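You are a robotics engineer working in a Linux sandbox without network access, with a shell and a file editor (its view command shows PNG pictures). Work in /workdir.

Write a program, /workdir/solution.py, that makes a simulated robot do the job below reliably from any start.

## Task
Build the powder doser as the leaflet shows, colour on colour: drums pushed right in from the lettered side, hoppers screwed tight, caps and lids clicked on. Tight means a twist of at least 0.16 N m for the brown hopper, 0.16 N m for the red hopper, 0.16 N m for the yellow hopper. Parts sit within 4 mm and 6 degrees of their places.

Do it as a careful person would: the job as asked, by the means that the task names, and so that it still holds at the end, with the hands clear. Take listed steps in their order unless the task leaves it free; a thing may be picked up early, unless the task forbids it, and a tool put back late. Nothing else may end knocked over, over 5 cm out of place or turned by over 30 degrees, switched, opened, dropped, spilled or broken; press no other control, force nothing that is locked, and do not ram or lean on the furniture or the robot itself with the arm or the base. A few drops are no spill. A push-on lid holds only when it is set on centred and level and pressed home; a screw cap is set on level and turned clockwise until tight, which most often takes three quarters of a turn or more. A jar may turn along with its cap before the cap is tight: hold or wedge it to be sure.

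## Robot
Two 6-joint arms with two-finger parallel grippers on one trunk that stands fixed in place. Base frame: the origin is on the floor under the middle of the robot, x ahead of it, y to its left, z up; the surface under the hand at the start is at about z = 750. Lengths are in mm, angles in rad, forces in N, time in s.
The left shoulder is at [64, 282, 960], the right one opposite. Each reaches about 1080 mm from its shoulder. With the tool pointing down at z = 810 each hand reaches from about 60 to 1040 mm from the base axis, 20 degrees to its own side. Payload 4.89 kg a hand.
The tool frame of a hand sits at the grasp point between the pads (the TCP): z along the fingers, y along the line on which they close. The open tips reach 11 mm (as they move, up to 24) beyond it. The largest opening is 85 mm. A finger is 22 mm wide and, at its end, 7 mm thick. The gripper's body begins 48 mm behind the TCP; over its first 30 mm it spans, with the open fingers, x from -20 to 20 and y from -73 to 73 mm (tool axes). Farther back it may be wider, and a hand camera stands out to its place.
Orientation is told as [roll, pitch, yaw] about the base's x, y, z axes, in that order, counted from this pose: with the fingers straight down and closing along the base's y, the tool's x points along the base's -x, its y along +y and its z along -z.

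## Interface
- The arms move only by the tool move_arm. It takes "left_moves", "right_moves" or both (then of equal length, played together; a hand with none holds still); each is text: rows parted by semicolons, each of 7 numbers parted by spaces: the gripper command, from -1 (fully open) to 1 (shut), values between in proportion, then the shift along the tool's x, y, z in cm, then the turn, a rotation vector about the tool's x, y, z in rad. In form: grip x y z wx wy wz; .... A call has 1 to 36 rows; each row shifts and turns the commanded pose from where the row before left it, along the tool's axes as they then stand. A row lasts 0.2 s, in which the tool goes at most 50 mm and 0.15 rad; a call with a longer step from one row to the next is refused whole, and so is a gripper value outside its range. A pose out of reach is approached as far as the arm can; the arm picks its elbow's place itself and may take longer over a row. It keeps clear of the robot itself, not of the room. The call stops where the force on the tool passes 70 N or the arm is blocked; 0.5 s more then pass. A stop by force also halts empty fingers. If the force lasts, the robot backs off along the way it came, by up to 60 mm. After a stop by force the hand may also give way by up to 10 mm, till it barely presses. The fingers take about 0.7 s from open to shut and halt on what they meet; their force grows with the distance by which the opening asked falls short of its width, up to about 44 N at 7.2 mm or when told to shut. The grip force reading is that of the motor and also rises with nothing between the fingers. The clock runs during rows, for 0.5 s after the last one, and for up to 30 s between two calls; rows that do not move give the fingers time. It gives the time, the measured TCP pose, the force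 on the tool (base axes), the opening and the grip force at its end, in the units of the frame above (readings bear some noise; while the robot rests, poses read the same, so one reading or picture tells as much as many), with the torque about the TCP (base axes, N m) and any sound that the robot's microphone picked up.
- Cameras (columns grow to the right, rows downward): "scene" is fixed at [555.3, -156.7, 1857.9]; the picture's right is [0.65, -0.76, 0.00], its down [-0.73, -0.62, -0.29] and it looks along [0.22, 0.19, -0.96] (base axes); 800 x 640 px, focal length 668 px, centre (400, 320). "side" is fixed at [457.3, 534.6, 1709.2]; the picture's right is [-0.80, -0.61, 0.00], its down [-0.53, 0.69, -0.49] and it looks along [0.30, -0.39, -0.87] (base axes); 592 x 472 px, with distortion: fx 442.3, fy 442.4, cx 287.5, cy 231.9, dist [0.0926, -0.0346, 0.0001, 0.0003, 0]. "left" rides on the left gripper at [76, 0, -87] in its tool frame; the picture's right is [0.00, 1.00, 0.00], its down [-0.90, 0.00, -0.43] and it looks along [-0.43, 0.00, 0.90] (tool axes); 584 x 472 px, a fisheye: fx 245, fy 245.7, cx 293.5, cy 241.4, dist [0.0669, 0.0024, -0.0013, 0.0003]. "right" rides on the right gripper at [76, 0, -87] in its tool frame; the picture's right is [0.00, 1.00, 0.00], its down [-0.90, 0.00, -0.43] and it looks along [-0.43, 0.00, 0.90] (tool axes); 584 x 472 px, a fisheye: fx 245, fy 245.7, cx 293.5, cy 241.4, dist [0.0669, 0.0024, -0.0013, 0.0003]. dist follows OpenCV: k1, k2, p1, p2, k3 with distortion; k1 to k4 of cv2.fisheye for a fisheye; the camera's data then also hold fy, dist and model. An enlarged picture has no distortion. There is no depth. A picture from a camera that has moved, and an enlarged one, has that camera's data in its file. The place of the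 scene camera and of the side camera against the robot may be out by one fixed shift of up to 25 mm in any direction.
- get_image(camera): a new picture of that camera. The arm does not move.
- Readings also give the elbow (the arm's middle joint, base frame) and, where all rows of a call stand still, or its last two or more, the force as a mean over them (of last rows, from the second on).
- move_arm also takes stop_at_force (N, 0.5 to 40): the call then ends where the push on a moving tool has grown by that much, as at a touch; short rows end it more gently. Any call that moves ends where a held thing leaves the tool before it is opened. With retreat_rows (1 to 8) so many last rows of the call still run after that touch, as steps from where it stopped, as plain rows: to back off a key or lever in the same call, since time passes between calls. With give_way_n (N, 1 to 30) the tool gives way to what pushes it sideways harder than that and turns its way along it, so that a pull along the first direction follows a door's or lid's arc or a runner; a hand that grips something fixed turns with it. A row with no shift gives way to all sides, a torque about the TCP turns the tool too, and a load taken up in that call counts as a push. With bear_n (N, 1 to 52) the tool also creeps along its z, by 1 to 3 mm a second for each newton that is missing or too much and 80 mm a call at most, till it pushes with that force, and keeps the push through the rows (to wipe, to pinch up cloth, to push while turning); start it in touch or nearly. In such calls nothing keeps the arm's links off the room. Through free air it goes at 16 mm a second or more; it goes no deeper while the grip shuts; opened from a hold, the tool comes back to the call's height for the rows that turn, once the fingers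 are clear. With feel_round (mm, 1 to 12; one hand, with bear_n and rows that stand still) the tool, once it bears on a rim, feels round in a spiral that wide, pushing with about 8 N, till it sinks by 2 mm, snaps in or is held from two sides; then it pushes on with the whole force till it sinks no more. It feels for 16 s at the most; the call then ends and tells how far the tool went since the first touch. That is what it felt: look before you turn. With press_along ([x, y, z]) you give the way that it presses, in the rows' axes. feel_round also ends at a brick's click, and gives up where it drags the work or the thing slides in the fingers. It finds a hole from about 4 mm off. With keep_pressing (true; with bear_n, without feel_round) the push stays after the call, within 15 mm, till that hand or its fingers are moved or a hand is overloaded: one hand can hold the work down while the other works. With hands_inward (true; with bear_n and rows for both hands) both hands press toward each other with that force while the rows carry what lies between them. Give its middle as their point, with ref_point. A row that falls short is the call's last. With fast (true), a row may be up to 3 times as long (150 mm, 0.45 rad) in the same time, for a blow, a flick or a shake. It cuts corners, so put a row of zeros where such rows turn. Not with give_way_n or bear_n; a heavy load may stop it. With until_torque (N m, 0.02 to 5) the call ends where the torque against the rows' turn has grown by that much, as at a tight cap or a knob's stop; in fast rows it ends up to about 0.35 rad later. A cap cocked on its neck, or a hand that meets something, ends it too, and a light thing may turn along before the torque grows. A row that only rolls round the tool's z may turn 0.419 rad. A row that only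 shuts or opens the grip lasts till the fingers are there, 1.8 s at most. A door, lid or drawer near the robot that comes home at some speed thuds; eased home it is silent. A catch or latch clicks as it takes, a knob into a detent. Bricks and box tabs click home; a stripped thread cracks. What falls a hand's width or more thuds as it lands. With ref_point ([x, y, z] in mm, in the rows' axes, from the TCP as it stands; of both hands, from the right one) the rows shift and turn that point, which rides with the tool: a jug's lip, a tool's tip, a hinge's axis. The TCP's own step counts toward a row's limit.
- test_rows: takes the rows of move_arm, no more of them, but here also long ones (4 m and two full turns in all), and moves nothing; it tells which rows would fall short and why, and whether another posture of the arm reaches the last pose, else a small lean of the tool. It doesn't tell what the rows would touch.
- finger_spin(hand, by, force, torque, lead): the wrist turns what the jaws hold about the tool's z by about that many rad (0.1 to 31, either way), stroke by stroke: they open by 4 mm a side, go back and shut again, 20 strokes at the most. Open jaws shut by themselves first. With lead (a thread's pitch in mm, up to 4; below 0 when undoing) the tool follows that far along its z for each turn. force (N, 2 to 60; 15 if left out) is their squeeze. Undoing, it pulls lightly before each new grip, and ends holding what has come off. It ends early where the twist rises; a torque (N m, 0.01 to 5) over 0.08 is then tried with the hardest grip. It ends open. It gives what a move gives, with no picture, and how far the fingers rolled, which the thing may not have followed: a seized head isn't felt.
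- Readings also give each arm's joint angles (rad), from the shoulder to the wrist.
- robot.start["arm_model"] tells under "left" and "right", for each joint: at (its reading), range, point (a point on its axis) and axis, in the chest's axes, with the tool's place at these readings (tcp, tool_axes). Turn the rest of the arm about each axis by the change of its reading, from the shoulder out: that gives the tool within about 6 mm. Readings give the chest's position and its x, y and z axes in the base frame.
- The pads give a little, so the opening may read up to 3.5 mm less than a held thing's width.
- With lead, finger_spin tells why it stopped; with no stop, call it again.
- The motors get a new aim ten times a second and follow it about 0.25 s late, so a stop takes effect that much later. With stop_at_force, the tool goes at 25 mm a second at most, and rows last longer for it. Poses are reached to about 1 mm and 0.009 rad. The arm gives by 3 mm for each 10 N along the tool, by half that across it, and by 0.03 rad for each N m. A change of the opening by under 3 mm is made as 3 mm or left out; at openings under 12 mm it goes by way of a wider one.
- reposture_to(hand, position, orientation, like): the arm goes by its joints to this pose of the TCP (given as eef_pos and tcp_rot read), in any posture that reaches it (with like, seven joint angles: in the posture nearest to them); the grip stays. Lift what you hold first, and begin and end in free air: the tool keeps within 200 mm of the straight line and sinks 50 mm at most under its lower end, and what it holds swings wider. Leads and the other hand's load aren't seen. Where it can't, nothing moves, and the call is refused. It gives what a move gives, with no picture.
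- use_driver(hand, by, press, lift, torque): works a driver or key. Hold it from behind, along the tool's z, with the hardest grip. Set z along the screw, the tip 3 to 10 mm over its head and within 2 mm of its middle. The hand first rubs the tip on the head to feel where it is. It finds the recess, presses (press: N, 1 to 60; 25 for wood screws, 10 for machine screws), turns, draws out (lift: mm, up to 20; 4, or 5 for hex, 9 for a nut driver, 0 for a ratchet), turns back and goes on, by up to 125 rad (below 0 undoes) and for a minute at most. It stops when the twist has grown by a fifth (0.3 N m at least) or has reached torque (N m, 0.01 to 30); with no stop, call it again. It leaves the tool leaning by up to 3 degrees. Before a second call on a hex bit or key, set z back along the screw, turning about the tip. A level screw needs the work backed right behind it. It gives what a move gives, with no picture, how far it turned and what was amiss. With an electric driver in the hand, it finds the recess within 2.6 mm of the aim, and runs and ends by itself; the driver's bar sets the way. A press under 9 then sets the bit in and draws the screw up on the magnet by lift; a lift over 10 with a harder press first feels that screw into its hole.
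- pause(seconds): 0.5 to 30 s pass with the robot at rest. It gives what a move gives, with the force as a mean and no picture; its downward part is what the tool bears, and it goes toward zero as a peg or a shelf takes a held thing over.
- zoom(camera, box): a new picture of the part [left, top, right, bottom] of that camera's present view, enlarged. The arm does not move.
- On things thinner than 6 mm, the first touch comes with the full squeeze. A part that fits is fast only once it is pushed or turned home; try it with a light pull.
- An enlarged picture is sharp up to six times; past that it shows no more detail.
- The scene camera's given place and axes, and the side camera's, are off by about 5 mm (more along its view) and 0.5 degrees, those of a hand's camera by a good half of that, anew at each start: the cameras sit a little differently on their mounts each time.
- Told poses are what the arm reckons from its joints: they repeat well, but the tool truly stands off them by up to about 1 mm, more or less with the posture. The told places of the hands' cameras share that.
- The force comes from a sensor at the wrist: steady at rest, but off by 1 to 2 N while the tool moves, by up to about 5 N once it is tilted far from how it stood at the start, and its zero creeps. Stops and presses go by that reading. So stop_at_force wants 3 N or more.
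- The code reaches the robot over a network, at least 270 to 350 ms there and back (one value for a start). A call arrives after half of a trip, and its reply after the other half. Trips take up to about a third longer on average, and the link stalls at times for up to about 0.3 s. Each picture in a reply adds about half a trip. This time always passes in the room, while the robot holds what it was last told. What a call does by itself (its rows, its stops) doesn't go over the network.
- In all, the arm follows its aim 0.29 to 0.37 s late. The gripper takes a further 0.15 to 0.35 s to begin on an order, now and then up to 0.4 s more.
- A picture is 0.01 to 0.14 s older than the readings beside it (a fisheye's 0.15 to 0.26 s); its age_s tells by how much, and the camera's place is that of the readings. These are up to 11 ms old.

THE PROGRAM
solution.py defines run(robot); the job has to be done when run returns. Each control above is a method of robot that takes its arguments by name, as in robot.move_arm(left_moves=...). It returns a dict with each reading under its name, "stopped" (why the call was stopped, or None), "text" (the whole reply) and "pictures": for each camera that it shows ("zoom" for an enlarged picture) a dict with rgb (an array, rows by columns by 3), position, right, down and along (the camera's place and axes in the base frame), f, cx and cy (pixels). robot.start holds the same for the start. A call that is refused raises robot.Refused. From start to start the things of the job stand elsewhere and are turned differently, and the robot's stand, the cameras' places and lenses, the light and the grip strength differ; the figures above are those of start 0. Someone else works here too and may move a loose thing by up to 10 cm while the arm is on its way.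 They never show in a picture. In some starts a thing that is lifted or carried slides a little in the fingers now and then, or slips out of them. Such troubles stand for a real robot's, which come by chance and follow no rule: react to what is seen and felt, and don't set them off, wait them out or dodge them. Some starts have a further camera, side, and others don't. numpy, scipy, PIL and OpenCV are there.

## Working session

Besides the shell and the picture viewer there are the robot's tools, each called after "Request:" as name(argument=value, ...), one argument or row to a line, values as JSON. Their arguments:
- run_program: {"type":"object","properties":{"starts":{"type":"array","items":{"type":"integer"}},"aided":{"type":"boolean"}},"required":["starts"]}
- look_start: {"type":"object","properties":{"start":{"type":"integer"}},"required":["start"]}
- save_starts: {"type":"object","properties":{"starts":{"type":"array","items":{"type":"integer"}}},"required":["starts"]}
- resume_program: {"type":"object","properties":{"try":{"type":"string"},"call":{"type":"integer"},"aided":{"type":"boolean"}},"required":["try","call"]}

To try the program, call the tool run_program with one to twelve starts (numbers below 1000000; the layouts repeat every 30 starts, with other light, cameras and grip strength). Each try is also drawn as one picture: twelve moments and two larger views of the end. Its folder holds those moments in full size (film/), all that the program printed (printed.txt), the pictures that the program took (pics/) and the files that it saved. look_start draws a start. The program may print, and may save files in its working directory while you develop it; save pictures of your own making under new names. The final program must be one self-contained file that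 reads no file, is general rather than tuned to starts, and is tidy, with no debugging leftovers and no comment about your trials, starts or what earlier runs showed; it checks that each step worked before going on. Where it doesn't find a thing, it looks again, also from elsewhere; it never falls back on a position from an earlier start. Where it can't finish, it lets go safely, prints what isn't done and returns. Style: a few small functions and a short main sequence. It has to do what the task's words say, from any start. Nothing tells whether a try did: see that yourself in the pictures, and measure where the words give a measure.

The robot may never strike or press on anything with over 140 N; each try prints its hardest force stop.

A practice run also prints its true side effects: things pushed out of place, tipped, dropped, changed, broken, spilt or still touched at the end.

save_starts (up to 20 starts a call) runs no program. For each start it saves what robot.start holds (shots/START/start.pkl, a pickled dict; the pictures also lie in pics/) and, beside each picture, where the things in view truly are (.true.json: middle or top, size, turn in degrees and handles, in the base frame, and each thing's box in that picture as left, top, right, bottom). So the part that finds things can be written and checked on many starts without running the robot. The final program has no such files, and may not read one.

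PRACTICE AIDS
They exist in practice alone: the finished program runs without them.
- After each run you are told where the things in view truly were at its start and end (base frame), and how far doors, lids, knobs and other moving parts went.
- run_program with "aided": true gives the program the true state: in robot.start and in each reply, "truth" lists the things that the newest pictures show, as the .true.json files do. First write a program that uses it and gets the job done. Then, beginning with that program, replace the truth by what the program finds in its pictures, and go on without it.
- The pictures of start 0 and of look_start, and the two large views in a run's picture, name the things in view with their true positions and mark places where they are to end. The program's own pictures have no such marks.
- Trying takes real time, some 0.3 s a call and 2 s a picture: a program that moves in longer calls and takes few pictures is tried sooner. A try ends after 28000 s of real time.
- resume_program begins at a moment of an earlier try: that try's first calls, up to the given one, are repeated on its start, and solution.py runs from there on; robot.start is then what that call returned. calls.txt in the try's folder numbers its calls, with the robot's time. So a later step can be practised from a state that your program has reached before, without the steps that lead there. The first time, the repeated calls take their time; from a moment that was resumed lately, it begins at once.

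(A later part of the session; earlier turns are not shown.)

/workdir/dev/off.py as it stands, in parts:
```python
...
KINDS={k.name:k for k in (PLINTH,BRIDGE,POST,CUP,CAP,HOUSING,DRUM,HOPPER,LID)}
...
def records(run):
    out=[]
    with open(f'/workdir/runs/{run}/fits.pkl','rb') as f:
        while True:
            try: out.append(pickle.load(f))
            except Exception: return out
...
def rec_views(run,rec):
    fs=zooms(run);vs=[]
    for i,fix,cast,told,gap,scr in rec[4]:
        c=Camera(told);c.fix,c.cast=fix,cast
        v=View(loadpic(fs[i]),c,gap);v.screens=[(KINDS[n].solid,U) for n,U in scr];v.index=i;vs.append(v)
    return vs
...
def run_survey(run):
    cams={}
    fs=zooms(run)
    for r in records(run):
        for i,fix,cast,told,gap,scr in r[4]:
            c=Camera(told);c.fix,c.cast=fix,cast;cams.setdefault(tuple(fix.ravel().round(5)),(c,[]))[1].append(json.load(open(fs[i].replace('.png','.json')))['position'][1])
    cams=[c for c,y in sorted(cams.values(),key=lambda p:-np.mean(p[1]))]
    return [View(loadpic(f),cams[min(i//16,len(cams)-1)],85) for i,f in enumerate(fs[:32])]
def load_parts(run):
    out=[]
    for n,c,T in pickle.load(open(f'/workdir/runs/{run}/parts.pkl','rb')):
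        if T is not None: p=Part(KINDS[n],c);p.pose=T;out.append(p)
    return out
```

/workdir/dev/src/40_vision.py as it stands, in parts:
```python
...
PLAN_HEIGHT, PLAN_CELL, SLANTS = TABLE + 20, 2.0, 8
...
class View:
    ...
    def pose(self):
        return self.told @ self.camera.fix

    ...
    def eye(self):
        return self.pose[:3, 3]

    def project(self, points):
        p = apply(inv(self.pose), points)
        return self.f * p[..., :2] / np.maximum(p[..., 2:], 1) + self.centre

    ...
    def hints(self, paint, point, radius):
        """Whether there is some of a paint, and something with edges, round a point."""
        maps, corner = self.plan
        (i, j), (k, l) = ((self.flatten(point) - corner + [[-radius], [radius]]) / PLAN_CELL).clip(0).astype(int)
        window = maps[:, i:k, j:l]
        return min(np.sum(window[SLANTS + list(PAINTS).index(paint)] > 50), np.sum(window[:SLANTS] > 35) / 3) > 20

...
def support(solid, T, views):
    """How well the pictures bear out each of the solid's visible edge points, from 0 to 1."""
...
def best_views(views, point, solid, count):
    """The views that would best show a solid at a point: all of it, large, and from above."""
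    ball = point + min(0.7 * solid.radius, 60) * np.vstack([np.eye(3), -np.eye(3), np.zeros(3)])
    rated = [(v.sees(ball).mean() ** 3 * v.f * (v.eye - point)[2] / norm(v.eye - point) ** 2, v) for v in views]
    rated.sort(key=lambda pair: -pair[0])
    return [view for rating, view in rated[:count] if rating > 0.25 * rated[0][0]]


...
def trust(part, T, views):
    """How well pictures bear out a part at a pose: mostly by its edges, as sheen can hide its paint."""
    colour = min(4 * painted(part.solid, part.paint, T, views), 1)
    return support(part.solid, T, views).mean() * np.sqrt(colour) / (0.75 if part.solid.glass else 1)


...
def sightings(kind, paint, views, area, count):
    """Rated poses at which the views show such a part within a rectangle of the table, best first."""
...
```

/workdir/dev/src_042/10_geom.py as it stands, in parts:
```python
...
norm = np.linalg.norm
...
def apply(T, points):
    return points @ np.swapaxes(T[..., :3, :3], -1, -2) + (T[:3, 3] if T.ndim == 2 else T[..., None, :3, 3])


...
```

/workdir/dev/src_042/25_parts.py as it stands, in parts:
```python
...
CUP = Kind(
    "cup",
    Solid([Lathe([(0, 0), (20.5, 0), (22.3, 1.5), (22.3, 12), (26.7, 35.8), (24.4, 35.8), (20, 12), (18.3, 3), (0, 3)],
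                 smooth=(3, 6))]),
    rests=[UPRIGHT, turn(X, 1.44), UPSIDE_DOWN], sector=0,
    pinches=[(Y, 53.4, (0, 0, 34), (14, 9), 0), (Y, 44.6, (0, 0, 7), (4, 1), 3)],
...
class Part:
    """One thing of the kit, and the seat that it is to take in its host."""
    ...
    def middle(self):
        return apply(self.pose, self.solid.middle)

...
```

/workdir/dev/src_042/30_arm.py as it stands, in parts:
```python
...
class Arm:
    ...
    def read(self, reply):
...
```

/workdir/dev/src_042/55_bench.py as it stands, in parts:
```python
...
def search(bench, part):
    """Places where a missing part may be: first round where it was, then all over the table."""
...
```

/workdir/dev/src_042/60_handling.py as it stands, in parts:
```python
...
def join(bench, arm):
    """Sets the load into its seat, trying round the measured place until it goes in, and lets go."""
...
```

```bash
cd /workdir; python - <<'E'
import re,glob,collections,numpy as np
d=collections.defaultdict(list)
for f in glob.glob('runs/04[12]_*/log.txt')+glob.glob('runs/034_*/log.txt'):
    for l in open(f):
        m=re.search(r'clasp \w+ (?:\w+ )?(\w+) gap ([\d.]+)/([\d.]+)',l)
        if m: d[m[1],m[3]].append(float(m[2])-float(m[3]))
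for k,v in sorted(d.items()):
    v=np.sort(v); print(k,len(v),v[:3].round(1),np.median(v).round(1),v[-5:].round(1))
print()
d=collections.defaultdict(list)
for f in glob.glob('runs/04[12]_*/log.txt'):
    L=open(f).read().split('\n')
    for i,l in enumerate(L):
        m=re.search(r'examine (?:\w+ )?(\w+) r([\d.]+)',l)
        if m and i+1<len(L) and 'cost plan' in L[i+1] and 'start21' not in f: d[m[1]].append(float(m[2]))
for k,v in sorted(d.items()):
    v=np.sort(v); print(k,len(v),v[:6].round(2),np.median(v).round(2))
E
sed -n 1,214p dev/src/40_vision.py
```

```text
('bridge', '56.0') 257 [-0.1 -0.1 -0.1] 0.0 [0.1 0.1 0.1 0.4 0.4]
('cap', '22.6') 62 [-1.8 -0.6 -0.6] 0.2 [0.3 0.3 0.3 0.3 0.3]
('cup', '53.4') 90 [-1. -1. -1.] -0.1 [0.3 0.3 0.3 0.3 0.4]
('drum', '20.0') 3 [-0.4 -0.4  0. ] -0.4 [-0.4 -0.4  0. ]
('drum', '26.4') 83 [-1.3 -1.3 -1.2] -0.9 [-0.3 -0.3  0.   0.1  2.3]
('drum', '52.7') 1 [0.6] 0.6 [0.6]
('hopper', '56.4') 83 [-0.9 -0.9 -0.9] -0.4 [0.  0.  0.  0.  0.4]
('hopper', '78.8') 4 [-1.3 -1.3 -1.2] -1.2 [-1.3 -1.3 -1.2 -0.8]
('housing', '43.6') 125 [-0.1 -0.1 -0.1] 0.4 [0.6 0.6 0.6 0.8 0.9]
('lid', '18.0') 63 [-0.5 -0.5 -0.4] -0.1 [0.1 0.1 0.1 0.2 0.2]
('upright', '16.0') 64 [-0.2 -0.2 -0.1] 0.0 [0.1 0.1 0.1 0.1 0.1]

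bridge 20 [0.63 0.68 0.72 0.73 0.74 0.76] 0.79
cap 51 [0.68 0.7  0.71 0.72 0.74 0.75] 0.8
cup 58 [0.52 0.53 0.56 0.56 0.56 0.56] 0.63
drum 51 [0.55 0.62 0.63 0.63 0.64 0.67] 0.75
hopper 66 [0.67 0.69 0.73 0.73 0.76 0.79] 0.89
housing 89 [0.55 0.55 0.56 0.56 0.57 0.58] 0.66
lid 43 [0.58 0.65 0.68 0.68 0.69 0.72] 0.76
upright 38 [0.26 0.28 0.52 0.53 0.55 0.56] 0.6
# ---------------------------------------------------------------- seeing


TABLE = 750.0
PLAN_HEIGHT, PLAN_CELL, SLANTS = TABLE + 20, 2.0, 8
# Middle and spread of log(red / green), log(green / blue) and log(brightness), with white at 0.
PAINTS = {"slate": ((0.0, 0.0, -0.8), (0.1, 0.1, 0.35)), "beech": ((0.25, 0.38, -0.25), (0.08, 0.12, 0.45)),
          "white": ((0.02, 0.04, -0.1), (0.08, 0.1, 0.6)), "black": ((0.03, 0.03, -1.4), (0.13, 0.15, 0.4)),
          "brown": ((0.43, 0.3, -0.8), (0.14, 0.15, 0.5)), "red": ((1.0, 0.14, -0.4), (0.28, 0.16, 0.7)),
          "yellow": ((0.17, 1.15, -0.2), (0.13, 0.38, 0.7))}


def likeness(colours, paint):
    """How well colours agree with a paint, from 0 to 1."""
    r, g, b = np.moveaxis(np.log(colours + 0.02), -1, 0)
    tones = r - g, g - b, np.maximum(r, np.maximum(g, b))
    return np.exp(-0.5 * sum(((tone - middle) / spread) ** 2 for tone, middle, spread in zip(tones, *PAINTS[paint])))


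def camera_pose(picture):
    axes = np.c_[picture["right"], picture["down"], picture["along"]]
    return pose(picture["position"], Rotation.from_matrix(axes).as_matrix())


def sample(image, pixels):
    if not len(pixels):
        return np.zeros(pixels.shape[:-1] + image.shape[2:], np.float32)
    maps = pixels.reshape(len(pixels), -1, 2).astype(np.float32)
    found = cv2.remap(image, maps, None, cv2.INTER_LINEAR, borderMode=cv2.BORDER_CONSTANT)
    return found.reshape(pixels.shape[:-1] + image.shape[2:]).astype(np.float32)


class Camera:
    """A hand camera: its place on the gripper as told, the correction found for that, its colour cast."""

    def __init__(self, told):
        self.told, self.fix, self.cast = told, np.eye(4), np.ones(3)

    @property
    def mount(self):
        return self.told @ self.fix

    def balance(self, views):
        """Takes the colour cast from the bright parts of its views."""
        colours = np.vstack([view.image[::8, ::8].reshape(-1, 3) / view.white for view in views])
        bright = colours[colours.min(1) > 0.6]
        self.cast = np.median(bright / bright.max(1, keepdims=True), 0)


class View:
    """A picture from a hand camera, with the gripper masked out."""

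    def __init__(self, picture, camera, gap):
        self.camera, self.told = camera, camera_pose(picture)
        self.f, self.centre = picture["f"], np.array([picture["cx"], picture["cy"]]) - 0.5
        self.image = cv2.GaussianBlur(picture["rgb"].astype(np.uint16) * 256, (0, 0), 0.8)
        self.free = np.zeros(self.image.shape[:2], np.uint8)
        self.free[3:-3, 3:-3] = 1
        tool = self.told @ inv(camera.told)
        for low, high in [*hand_boxes(gap)[:8], np.array([(-20, -42, -100), (20, 42, -54)])]:
            self.blank(apply(tool, grid(*np.c_[low - 1.5, high + 1.5])))
        self.white = np.percentile(self.image[::6, ::6].max(-1), 85)
        self.screens = []

    def blank(self, points):
        """Leaves out the part of the picture that these points span."""
        cv2.fillConvexPoly(self.free, cv2.convexHull(self.project(points).clip(-9999, 9999).astype(np.int32)), 0)

    def behind(self, screens):
        """The same view, knowing of solids that may stand in the way."""
        view = copy(self)
        view.screens = screens
        vars(view).pop("plan", None)
        return view

    @property
    def pose(self):
        return self.told @ self.camera.fix

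    @property
    def eye(self):
        return self.pose[:3, 3]

    def project(self, points):
        p = apply(inv(self.pose), points)
        return self.f * p[..., :2] / np.maximum(p[..., 2:], 1) + self.centre

    def sees(self, points):
        seen = sample(self.free, self.project(points)) > 0
        for solid, T in self.screens:
            seen[seen] = ~solid.hides(apply(inv(T), points[seen]), apply(inv(T), self.eye))
        return seen

    def colours(self, points):
        """Colours at points, with white at about 1."""
        return sample(self.image, self.project(points)) / (self.white * self.camera.cast).astype(np.float32)

    def flatten(self, points):
        """Where the rays through points meet the level plane of the plan."""
        eye = self.eye
        return eye[:2] + (points[..., :2] - eye[:2]) * (eye[2] - PLAN_HEIGHT) / (eye[2] - points[..., 2:])

    def level(self, image, corner, cell, shape, height):
        """The image as it would lie on a level plane; rows go along x."""
        K = np.array([[self.f, 0, self.centre[0]], [0, self.f, self.centre[1]], [0, 0, 1]])
        plane = np.array([[0, cell, corner[0]], [cell, 0, corner[1]], [0, 0, height], [0, 0, 1]])
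        return cv2.warpPerspective(image, K @ inv(self.pose)[:3] @ plane, tuple(map(int, shape[::-1])),
                                   flags=cv2.INTER_LINEAR | cv2.WARP_INVERSE_MAP)

    @cached_property
    def plan(self):
        """The picture laid flat, as maps of edges by their slant and of paints; and the maps' corner."""
        rays = np.c_[(grid(*[(0, len(self.free))] * 2) - self.centre) / self.f, np.ones(4)] @ self.pose[:3, :3].T
        rays[:, 2] = np.minimum(rays[:, 2], -0.6 * norm(rays[:, :2], axis=1))
        ground = self.flatten(self.eye + rays)
        where = ground.min(0), PLAN_CELL / 2, np.ceil(np.ptp(ground, axis=0) / PLAN_CELL) * 2, PLAN_HEIGHT
        blur = 0.4 * self.f / (self.eye[2] - PLAN_HEIGHT)
        image = cv2.GaussianBlur(self.image, (0, 0), blur) if blur > 0.8 else self.image
        colours = self.level(image, *where) / (self.white * self.camera.cast).astype(np.float32)
        free = cv2.erode(self.level(self.free, *where), np.ones((5, 5)), borderValue=0)
        logs = np.log(colours + 0.15)
        gx, gy = (cv2.Sobel(logs, -1, *order, scale=1 / 8) for order in ((0, 1), (1, 0)))
        xx, yy, xy = (np.einsum("ijk,ijk->ij", a, b) for a, b in ((gx, gx), (gy, gy), (gx, gy)))
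        sharp = np.maximum(xx + yy - cv2.blur(xx + yy, (5, 5)), 0)
        strength = free * sharp / (sharp + 0.025 ** 2)
        slant = np.arctan2(-2 * xy, yy - xx + 1e-12)
        maps = [2 * cv2.GaussianBlur(strength * (np.cos(slant - a) + 0.3 * np.cos(2 * (slant - a))), (0, 0), 2.0)
                [::2, ::2] for a in around(SLANTS).astype(np.float32)]
        maps += [free[::2, ::2] * likeness(colours[::2, ::2], paint) for paint in PAINTS]
        return np.pad((np.clip(maps, -1, 1) * 100).astype(np.int8), [(0, 0), (1, 1), (1, 1)]), where[0] - PLAN_CELL

    def hints(self, paint, point, radius):
        """Whether there is some of a paint, and something with edges, round a point."""
        maps, corner = self.plan
        (i, j), (k, l) = ((self.flatten(point) - corner + [[-radius], [radius]]) / PLAN_CELL).clip(0).astype(int)
        window = maps[:, i:k, j:l]
        return min(np.sum(window[SLANTS + list(PAINTS).index(paint)] > 50), np.sum(window[:SLANTS] > 35) / 3) > 20

    def match(self, solid, paint, turns, spots):
        """How well the solid suits the picture at each spot (rows) in each turn (columns)."""
        maps, corner = self.plan
        middle = spots.mean(0)
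        placed = pose(middle) @ turns
        points, tangents, faces = solid.sketches(apply(inv(placed), self.eye[None])[:, 0])
        edges = self.flatten(apply(placed, points))
        slants = np.rint(heading(self.flatten(apply(placed, points + tangents)) - edges) * SLANTS / np.pi) % SLANTS
        layers = np.c_[slants, np.full(faces.shape[:2], SLANTS + list(PAINTS).index(paint))].astype(int)
        cells = np.rint((np.hstack([edges, self.flatten(apply(placed, faces))]) - corner) / PLAN_CELL).astype(int)
        steps = np.rint((self.flatten(spots + placed[0, :3, :3] @ solid.middle + turns[0, :3, 3])
                         - self.flatten(apply(placed[0], solid.middle))) / PLAN_CELL).astype(int)
        low, high = cells.min((0, 1)) + steps.min(0), cells.max((0, 1)) + steps.max(0) + 1
        rows, columns = (np.arange(a, b).clip(0, n - 1) for a, b, n in zip(low, high, maps.shape[1:]))
        window = maps[:, rows[:, None], columns]
        strides = np.array([len(columns), 1])
        index = (layers * window[0].size + (cells - low) @ strides)[..., None] + steps @ strides
        values = window.ravel().take(index)
        return values[:, :48].sum(1, dtype=np.int16).T / 4800, values[:, 48:].sum(1, dtype=np.int16).T / 1600

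    def edges_near(self, points, tangents, reach):
        """For each model edge point: the way across it, how far that way a pictured edge lies, its strength."""
        rays = points - self.eye
        across = unit(np.cross(rays, tangents))
        pixel = np.median(rays @ self.pose[:3, 2]) / self.f
        width = max(reach, 2 * pixel)
        step = max(pixel / 2, width / 16)
        offsets = step * np.arange(-int(width / step) - 2, int(width / step) + 3)
        middle = self.project(points)
        sideways, along = ((self.project(points + 0.1 * v) - middle) * 10 for v in (across, tangents))
        strip = middle[:, None] + offsets[:, None] * sideways[:, None]
        colours = sum(sample(self.image, strip + k * 2 * unit(along)[:, None]) for k in (-1, 0, 1)) / (3 * self.white)
        slope = norm(colours[:, 2:] - colours[:, :-2], axis=-1) / (colours[:, 1:-1].mean(-1) + 0.15)
        before, here, after = slope[:, :-2], slope[:, 1:-1], slope[:, 2:]
        strength = ((here > before) & (here >= after)) * here ** 2 / (here ** 2 + 0.04 ** 2)
        best = np.arange(len(points)), (strength * np.exp(-1.4 * (offsets[2:-2] / width) ** 2)).argmax(1)
        fraction = (before - after)[best] / np.minimum(2 * (before - 2 * here + after)[best], -1e-6)
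        seen = (sample(self.free, strip[:, [0, -1]]) > 0).all(1)
        return across, offsets[2:-2][best[1]] + step * fraction.clip(-1, 1), strength[best] * seen, width


def outline(solid, T, view):
    """The solid's edges that the view can see, in the solid's own frame."""
    eye = apply(inv(T), view.eye)
    points, tangents = solid.seen_edges(eye, 3 * norm(eye - solid.middle) / view.f)
    seen = view.sees(apply(T, points + 1.5 * unit(eye - points))) & (angle_between(tangents, points - eye) > 0.2)
    return points[seen], tangents[seen]


def misfit(solid, T, view, edges, reach):
    """Weighted offsets of pictured edges from the model's, with the points and ways that they act along."""
    points = apply(T, edges[0])
    across, offset, strength, width = view.edges_near(points, edges[1] @ T[:3, :3].T, reach)
    weight = np.sqrt(strength / (1 + (2.5 * offset / width) ** 2))
    return points, across * weight[:, None], offset * weight


def nudge(twist, about):
    """The motion by a shift and a turn (in mm at 30 mm from the point `about`)."""
    return pose(about + twist[:3]) @ turn(twist[3:], 1 / 30) @ pose(-about)


def levers(points, ways, about):
    return np.c_[ways, np.cross(points - about, ways) / 30]


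def springs(shifts, turns, R=np.eye(3)):
    """How stiffly a fit is tied to its guess, along and about the axes R."""
    axes = np.kron(np.eye(2), R)
    return axes @ np.diag([*shifts, *turns]) @ axes.T


def fit(solid, guess, views, reaches=(3, 2, 1.2, 0.7), stiffness=np.eye(6) * 0.1):
    """Moves a solid from a guess until its edges lie on those in the pictures."""
    T, moved = guess, np.zeros(6)
    for reach in reaches:
```

```bash
cd /workdir; export OMP_NUM_THREADS=1; cat dev/off.py | cut -c1-220; cat > /tmp/s3.py <<'E'
exec(open('/workdir/dev/off.py').read())
run='042_start21'
sv=run_survey(run);P=load_parts(run)
pt=np.array([899,178,776.])
near=best_views(sv,pt,CUP.solid,8)
ims=[]
for v in near:
    c=v.project(pt).astype(int); im=(v.image/256).astype(np.uint8); im=np.pad(im,((80,80),(80,80),(0,0)))
    ims.append(cv2.resize(im[c[1]+10:c[1]+150,c[0]+10:c[0]+150],(350,350)))
    print(v.eye.round(), v.hints('white',np.r_[pt[:2],PLAN_HEIGHT],20+CUP.solid.radius/2))
while len(ims)<8: ims.append(ims[0]*0)
cv2.imwrite('/tmp/m.png',np.vstack([np.hstack(ims[:4]),np.hstack(ims[4:])])[...,::-1])
area=np.array([(max(420,P[0].middle[0]-345),-660.),(1160,660)])
_l=leading
def leading(solid,rated,count):
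    r=_l(solid,rated,200)
    print(count,[(k,round(float(x),3),apply(T,solid.middle).round()) for k,(x,T) in enumerate(r) if norm(apply(T,solid.middle)-pt)<25],'cut %.3f'%r[min(count,len(r))-1][0])
    return r[:count]
sightings(CUP,'white',sv,area,3)
E
python /tmp/s3.py
```

```text
import glob,json,os,sys,time,pickle
_t=time.time()
for f in sorted(glob.glob('/workdir/dev/src/[1-8]*.py')): exec(compile(open(f).read(),f,'exec'))
cv2.setNumThreads(1)
np.set_printoptions(suppress=True,linewidth=170,precision=2)
def loadpic(path):
    j=json.load(open(path.replace('.png','.json')));j['rgb']=cv2.imread(path)[...,::-1].copy();return j
def show(T): return '%s %s'%(T[:3,3].round(2),np.degrees(Rotation.from_matrix(T[:3,:3]).as_euler('xyz')).round(1))
class FakeRobot:
    def __init__(s,start): s.start=pickle.load(open(f'/workdir/shots/{start}/start.pkl','rb'))
def truths(start):
    out={}
    for f in glob.glob(f'/workdir/shots/{start}/pics/*.true.json'):
        for t in json.load(open(f))['things']: out[t['name'],tuple(t['centre'])]=t
    return list(out.values())
def survey_data(start,run='023'):
    r=FakeRobot(start);arms=[Arm(r,n) for n in ('left','right')]
    fs=sorted(glob.glob(f'/workdir/runs/{run}_start{start}/pics/*zoom.png'));assert len(fs)==42
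    views=[View(loadpic(f),arms[i//21].camera,85) for i,f in enumerate(fs)]
    return arms,views[:16]+views[21:37],[views[16:21],views[37:42]]
def overlay(items,views,out='/tmp/m.png',cols=3,size=584,around=None,pad=50):
    ims=[]
    for v in views:
        im=np.clip(v.image/(v.white*v.camera.cast)*200,0,255).astype(np.uint8);im[v.free==0]//=2
        A=np.array([[size/im.shape[1],0,0],[0,size/im.shape[1],0]])
        if around is not None:
            c=v.project(around);k=size/2/(pad*v.f/(apply(inv(v.pose),around)[2]));A=np.array([[k,0,size/2-k*c[0]],[0,k,size/2-k*c[1]]])
        im=cv2.warpAffine(im,A,(size,size),flags=cv2.INTER_CUBIC)
        for M,T in items:
            p,t=M.seen_edges(apply(inv(T),v.eye))
            for u in v.project(apply(T,p))@A[:,:2].T+A[:,2]:
                if np.abs(u).max()<5000: cv2.circle(im,tuple(np.rint(u*8).astype(int)),6,(0,255,0),-1,cv2.LINE_AA,3)
        ims.append(im)
    if out is None: return ims
    sheet(ims,cols,out)
def sheet(ims,cols,out='/tmp/m.png'):
    ims=list(ims)
    while len(ims)%cols: ims.append(ims[0]*0)
    cv2.imwrite(out,np.vstack([np.hstack(ims[i:i+cols]) for i in range(0,len(ims),cols)])[...,::-1])
STARTS=[0,1,2,4,8,9,12,13,14,19]
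def set_cast(arms,sv):
    for a in arms:
        c=np.vstack([v.image[::8,::8].reshape(-1,3)/v.white for v in sv if v.camera is a.camera]);c=c[c.min(1)>.6]
        a.camera.cast=np.median(c/c.max(1,keepdims=True),0)
def ready(s):
    arms,sv,cal=survey_data(s);fx=pickle.load(open('/workdir/dev/fixes.pkl','rb'))
    for a in arms: a.camera.fix=fx[s,a.name]
    set_cast(arms,sv);return arms,sv,cal
KN={'plinth':PLINTH,'bridge':BRIDGE,'upright':POST,'cup':CUP,'housing':HOUSING,'drum':DRUM,'cap':CAP,'hopper':HOPPER}
def kind_of(t): return [k for n,k in KN.items() if n in t['name']][0]
def true_pose(t):
    k=kind_of(t);yaw=np.radians(t['yaw']+90);return pose(t['centre'])@turn(Z,yaw)@pose(-k.solid.middle)
def paint_heights(H):
    v=np.interp(H,[748,762,790,860,1030],[0,50,120,190,255]).astype(np.uint8)
    return cv2.applyColorMap(v,cv2.COLORMAP_TURBO)[::-1,::-1,::-1].copy()
KINDS={k.name:k for k in (PLINTH,BRIDGE,POST,CUP,CAP,HOUSING,DRUM,HOPPER,LID)}
def found_parts(s):
    parts=[]
    for n,c,cnt,f in pickle.load(open(f'/workdir/dev/found/found{s}.pkl','rb')):
        for r,T in f[:cnt]: p=Part(KINDS[n],c);p.pose=T;parts.append(p)
    return parts
def records(run):
    out=[]
    with open(f'/workdir/runs/{run}/fits.pkl','rb') as f:
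        while True:
            try: out.append(pickle.load(f))
            except Exception: return out
def zooms(run): return sorted(glob.glob(f'/workdir/runs/{run}/pics/*zoom.png'),key=lambda p:int(os.path.basename(p).split('_')[0]))
def rec_views(run,rec):
    fs=zooms(run);vs=[]
    for i,fix,cast,told,gap,scr in rec[4]:
        c=Camera(told);c.fix,c.cast=fix,cast
        v=View(loadpic(fs[i]),c,gap);v.screens=[(KINDS[n].solid,U) for n,U in scr];v.index=i;vs.append(v)
    return vs
def rec_of(run,pic,tag=None,kind=None):
    return [r for r in records(run) if r[4] and r[4][-1][0]==pic-1 and tag in (None,r[0]) and kind in (None,r[1])][0]
def run_survey(run):
    cams={}
    fs=zooms(run)
    for r in records(run):
        for i,fix,cast,told,gap,scr in r[4]:
            c=Camera(told);c.fix,c.cast=fix,cast;cams.setdefault(tuple(fix.ravel().round(5)),(c,[]))[1].append(json.load(open(fs[i].replace('.png','.json')))['position'][1])
    cams=[c for c,y in sorted(cams.values(),key=lambda p:-np.mean(p[1]))]
    return [View(loadpic(f),cams[min(i//16,len(cams)-1)],85) for i,f in enumerate(fs[:32])]
def load_parts(run):
    out=[]
    for n,c,T in pickle.load(open(f'/workdir/runs/{run}/parts.pkl','rb')):
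        if T is not None: p=Part(KINDS[n],c);p.pose=T;out.append(p)
    return out
[ 715.  224. 1123.] True
[ 714.   74. 1124.] True
[ 797.  224. 1095.] True
[ 617.  224. 1136.] True
[ 617.   74. 1135.] True
[ 797.   74. 1096.] True
24 [(4, 0.335, array([896., 179., 779.]))] cut 0.229
10 [(2, 0.369, array([902., 181., 773.]))] cut 0.290
5 [(8, 0.197, array([902., 181., 770.])), (9, 0.187, array([920., 179., 784.]))] cut 0.257
5 [] cut 0.259
```

View /tmp/m.png

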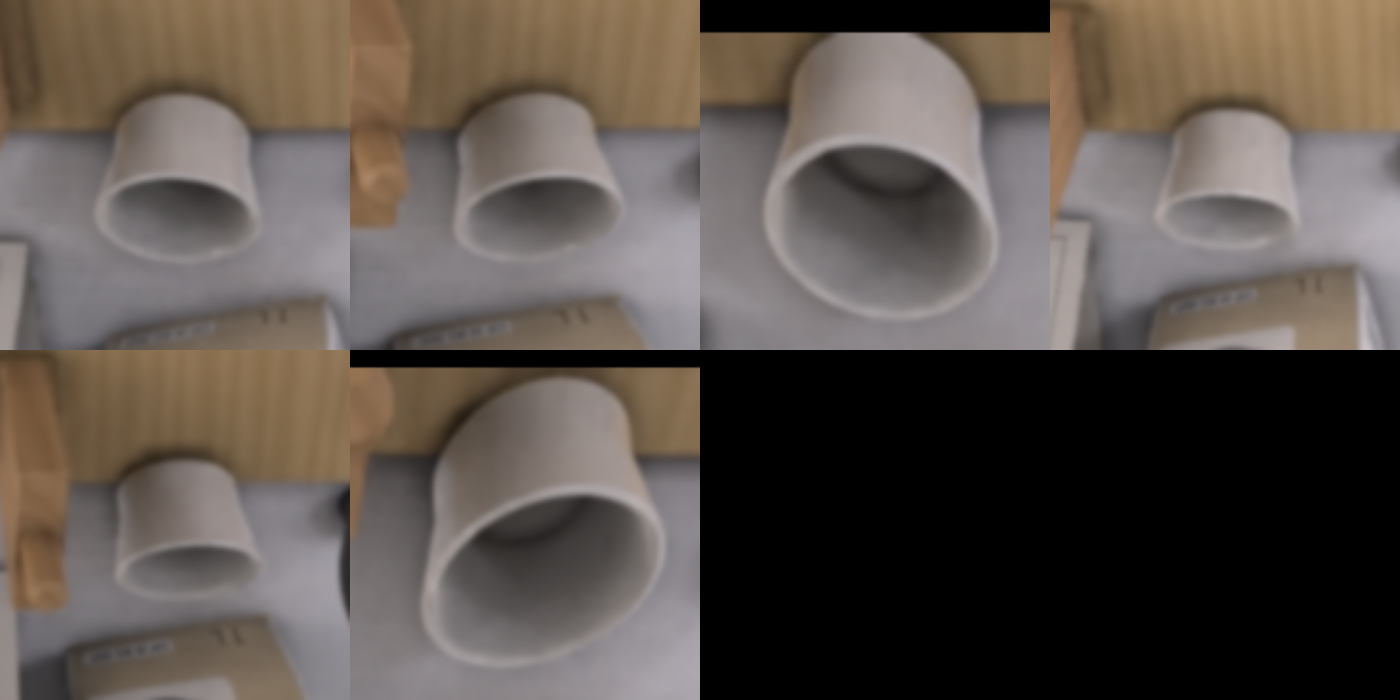

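```bash
cd /workdir; export OMP_NUM_THREADS=1; cat > /tmp/s4.py <<'E'
exec(open('/workdir/dev/off.py').read())
def chance(solid,T,views):
    return np.mean([support(solid,pose(d)@T,views).mean() for d in 2.6*np.array([(1,1,1),(1,-1,-1),(-1,1,-1),(-1,-1,1)])])
for run in sys.argv[1:]:
    out={}
    for r in records(run):
        if r[0]!='examine' or r[1] in('plinth','bridge'): continue
        T=r[3];k=KINDS[r[1]]
        m=apply(T,k.solid.middle)
        if T[2,3]>830 or (r[1] in('cup','upright') and 0): continue
        vs=rec_views(run,r);p=Part(k,r[2])
        s=support(k.solid,T,vs).mean();c=chance(k.solid,T,vs)
        out.setdefault(r[1],[]).append('%.2f/%.2f'%(trust(p,T,vs),c))
    for k,v in out.items(): print(run,k,' '.join(v[:30]))
E
python /tmp/s4.py 042_start21 042_start20 042_start23 > /tmp/a.txt & python /tmp/s4.py 042_start22 042_start25 042_start29 041_start43 > /tmp/b.txt; wait; cat /tmp/a.txt /tmp/b.txt | sort -k2,2 -s
```

```text
042_start20 cap 0.80/0.19 0.68/0.28
042_start23 cap 0.82/0.32 0.82/0.28
042_start22 cap 0.70/0.27 0.77/0.28
042_start25 cap 0.76/0.21 0.81/0.23
042_start29 cap 0.74/0.19 0.79/0.27
041_start43 cap 0.80/0.30 0.83/0.20 0.79/0.25 0.81/0.24
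042_start21 cup 0.48/0.27 0.45/0.30 0.42/0.32 0.42/0.24 0.41/0.27 0.44/0.28 0.45/0.21 0.45/0.23 0.44/0.25 0.36/0.21 0.36/0.29 0.35/0.29 0.45/0.25 0.37/0.25 0.45/0.24 0.36/0.28 0.43/0.24 0.40/0.25 0.33/0.20 0.43/0.21 0.41/0.24 0.35/0.22 0.35/0.28 0.35/0.25 0.38/0.25 0.54/0.23 0.51/0.23 0.37/0.26 0.37/0.25 0.39/0.23
042_start20 cup 0.62/0.22 0.69/0.33 0.58/0.22 0.70/0.32 0.67/0.27 0.68/0.33
042_start23 cup 0.59/0.22 0.70/0.30 0.72/0.32 0.69/0.28 0.70/0.27 0.69/0.30
042_start22 cup 0.56/0.24 0.67/0.35 0.66/0.28 0.63/0.34 0.57/0.24 0.64/0.33
042_start25 cup 0.56/0.21 0.68/0.32 0.67/0.26 0.67/0.33 0.65/0.26 0.70/0.32
042_start29 cup 0.59/0.23 0.68/0.32 0.70/0.27 0.61/0.32 0.68/0.28 0.66/0.31
041_start43 cup 0.61/0.26 0.70/0.34 0.65/0.27 0.70/0.34 0.63/0.27 0.69/0.32
042_start20 drum 0.70/0.24 0.72/0.17 0.75/0.23
042_start23 drum 0.72/0.17 0.79/0.21 0.77/0.18
042_start22 drum 0.63/0.26 0.68/0.21 0.79/0.22 0.64/0.24
042_start25 drum 0.79/0.24 0.55/0.15 0.78/0.18
042_start29 drum 0.84/0.24 0.74/0.17 0.73/0.19 0.74/0.23
041_start43 drum 0.83/0.17 0.75/0.18 0.77/0.18
042_start20 hopper 0.87/0.31 0.86/0.20 0.16/0.10 0.80/0.25
042_start23 hopper 0.02/0.06 0.87/0.23 0.91/0.23 0.88/0.23 0.89/0.23 0.88/0.23 0.87/0.22 0.90/0.23 0.89/0.23
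042_start22 hopper 0.76/0.30 0.80/0.23 0.98/0.23 0.67/0.22
042_start25 hopper 0.99/0.24 0.85/0.29 0.98/0.25 0.91/0.22
042_start29 hopper 0.97/0.25 0.87/0.20 0.91/0.20 0.87/0.24
041_start43 hopper 0.92/0.31 0.93/0.19 0.93/0.22 0.85/0.28
042_start20 housing 0.66/0.33 0.65/0.33 0.64/0.28
042_start23 housing 0.69/0.28 0.73/0.35 0.66/0.30 0.64/0.26
042_start22 housing 0.64/0.35 0.64/0.32 0.58/0.30
042_start25 housing 0.72/0.28 0.64/0.33 0.68/0.33 0.67/0.21 0.65/0.25
042_start29 housing 0.64/0.29 0.70/0.30 0.65/0.27
041_start43 housing 0.67/0.28 0.70/0.31 0.66/0.26
042_start20 lid 0.75/0.20 0.68/0.19 0.79/0.24
042_start22 lid 0.73/0.26 0.69/0.26 0.58/0.23
042_start25 lid 0.73/0.21 0.76/0.21 0.83/0.22
042_start29 lid 0.74/0.19 0.76/0.19 0.74/0.21
041_start43 lid 0.78/0.23 0.75/0.21 0.10/0.11 0.74/0.22 0.20/0.16 0.37/0.18 0.40/0.20 0.21/0.16 0.39/0.20 0.21/0.16 0.36/0.20 0.15/0.12 0.38/0.20 0.17/0.12 0.35/0.18 0.19/0.15 0.38/0.20 0.22/0.18 0.38/0.20 0.17/0.14
042_start20 upright 0.56/0.20 0.69/0.13 0.76/0.17 0.75/0.22
042_start23 upright 0.57/0.24 0.72/0.19 0.66/0.15 0.74/0.18
042_start22 upright 0.61/0.19 0.71/0.21 0.51/0.24 0.52/0.20 0.52/0.21 0.63/0.21
042_start25 upright 0.49/0.19 0.47/0.16 0.28/0.12 0.66/0.14 0.63/0.23 0.70/0.17
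042_start29 upright 0.58/0.21 0.71/0.15 0.67/0.23 0.71/0.18
041_start43 upright 0.65/0.23 0.75/0.18 0.64/0.26 0.75/0.17
```

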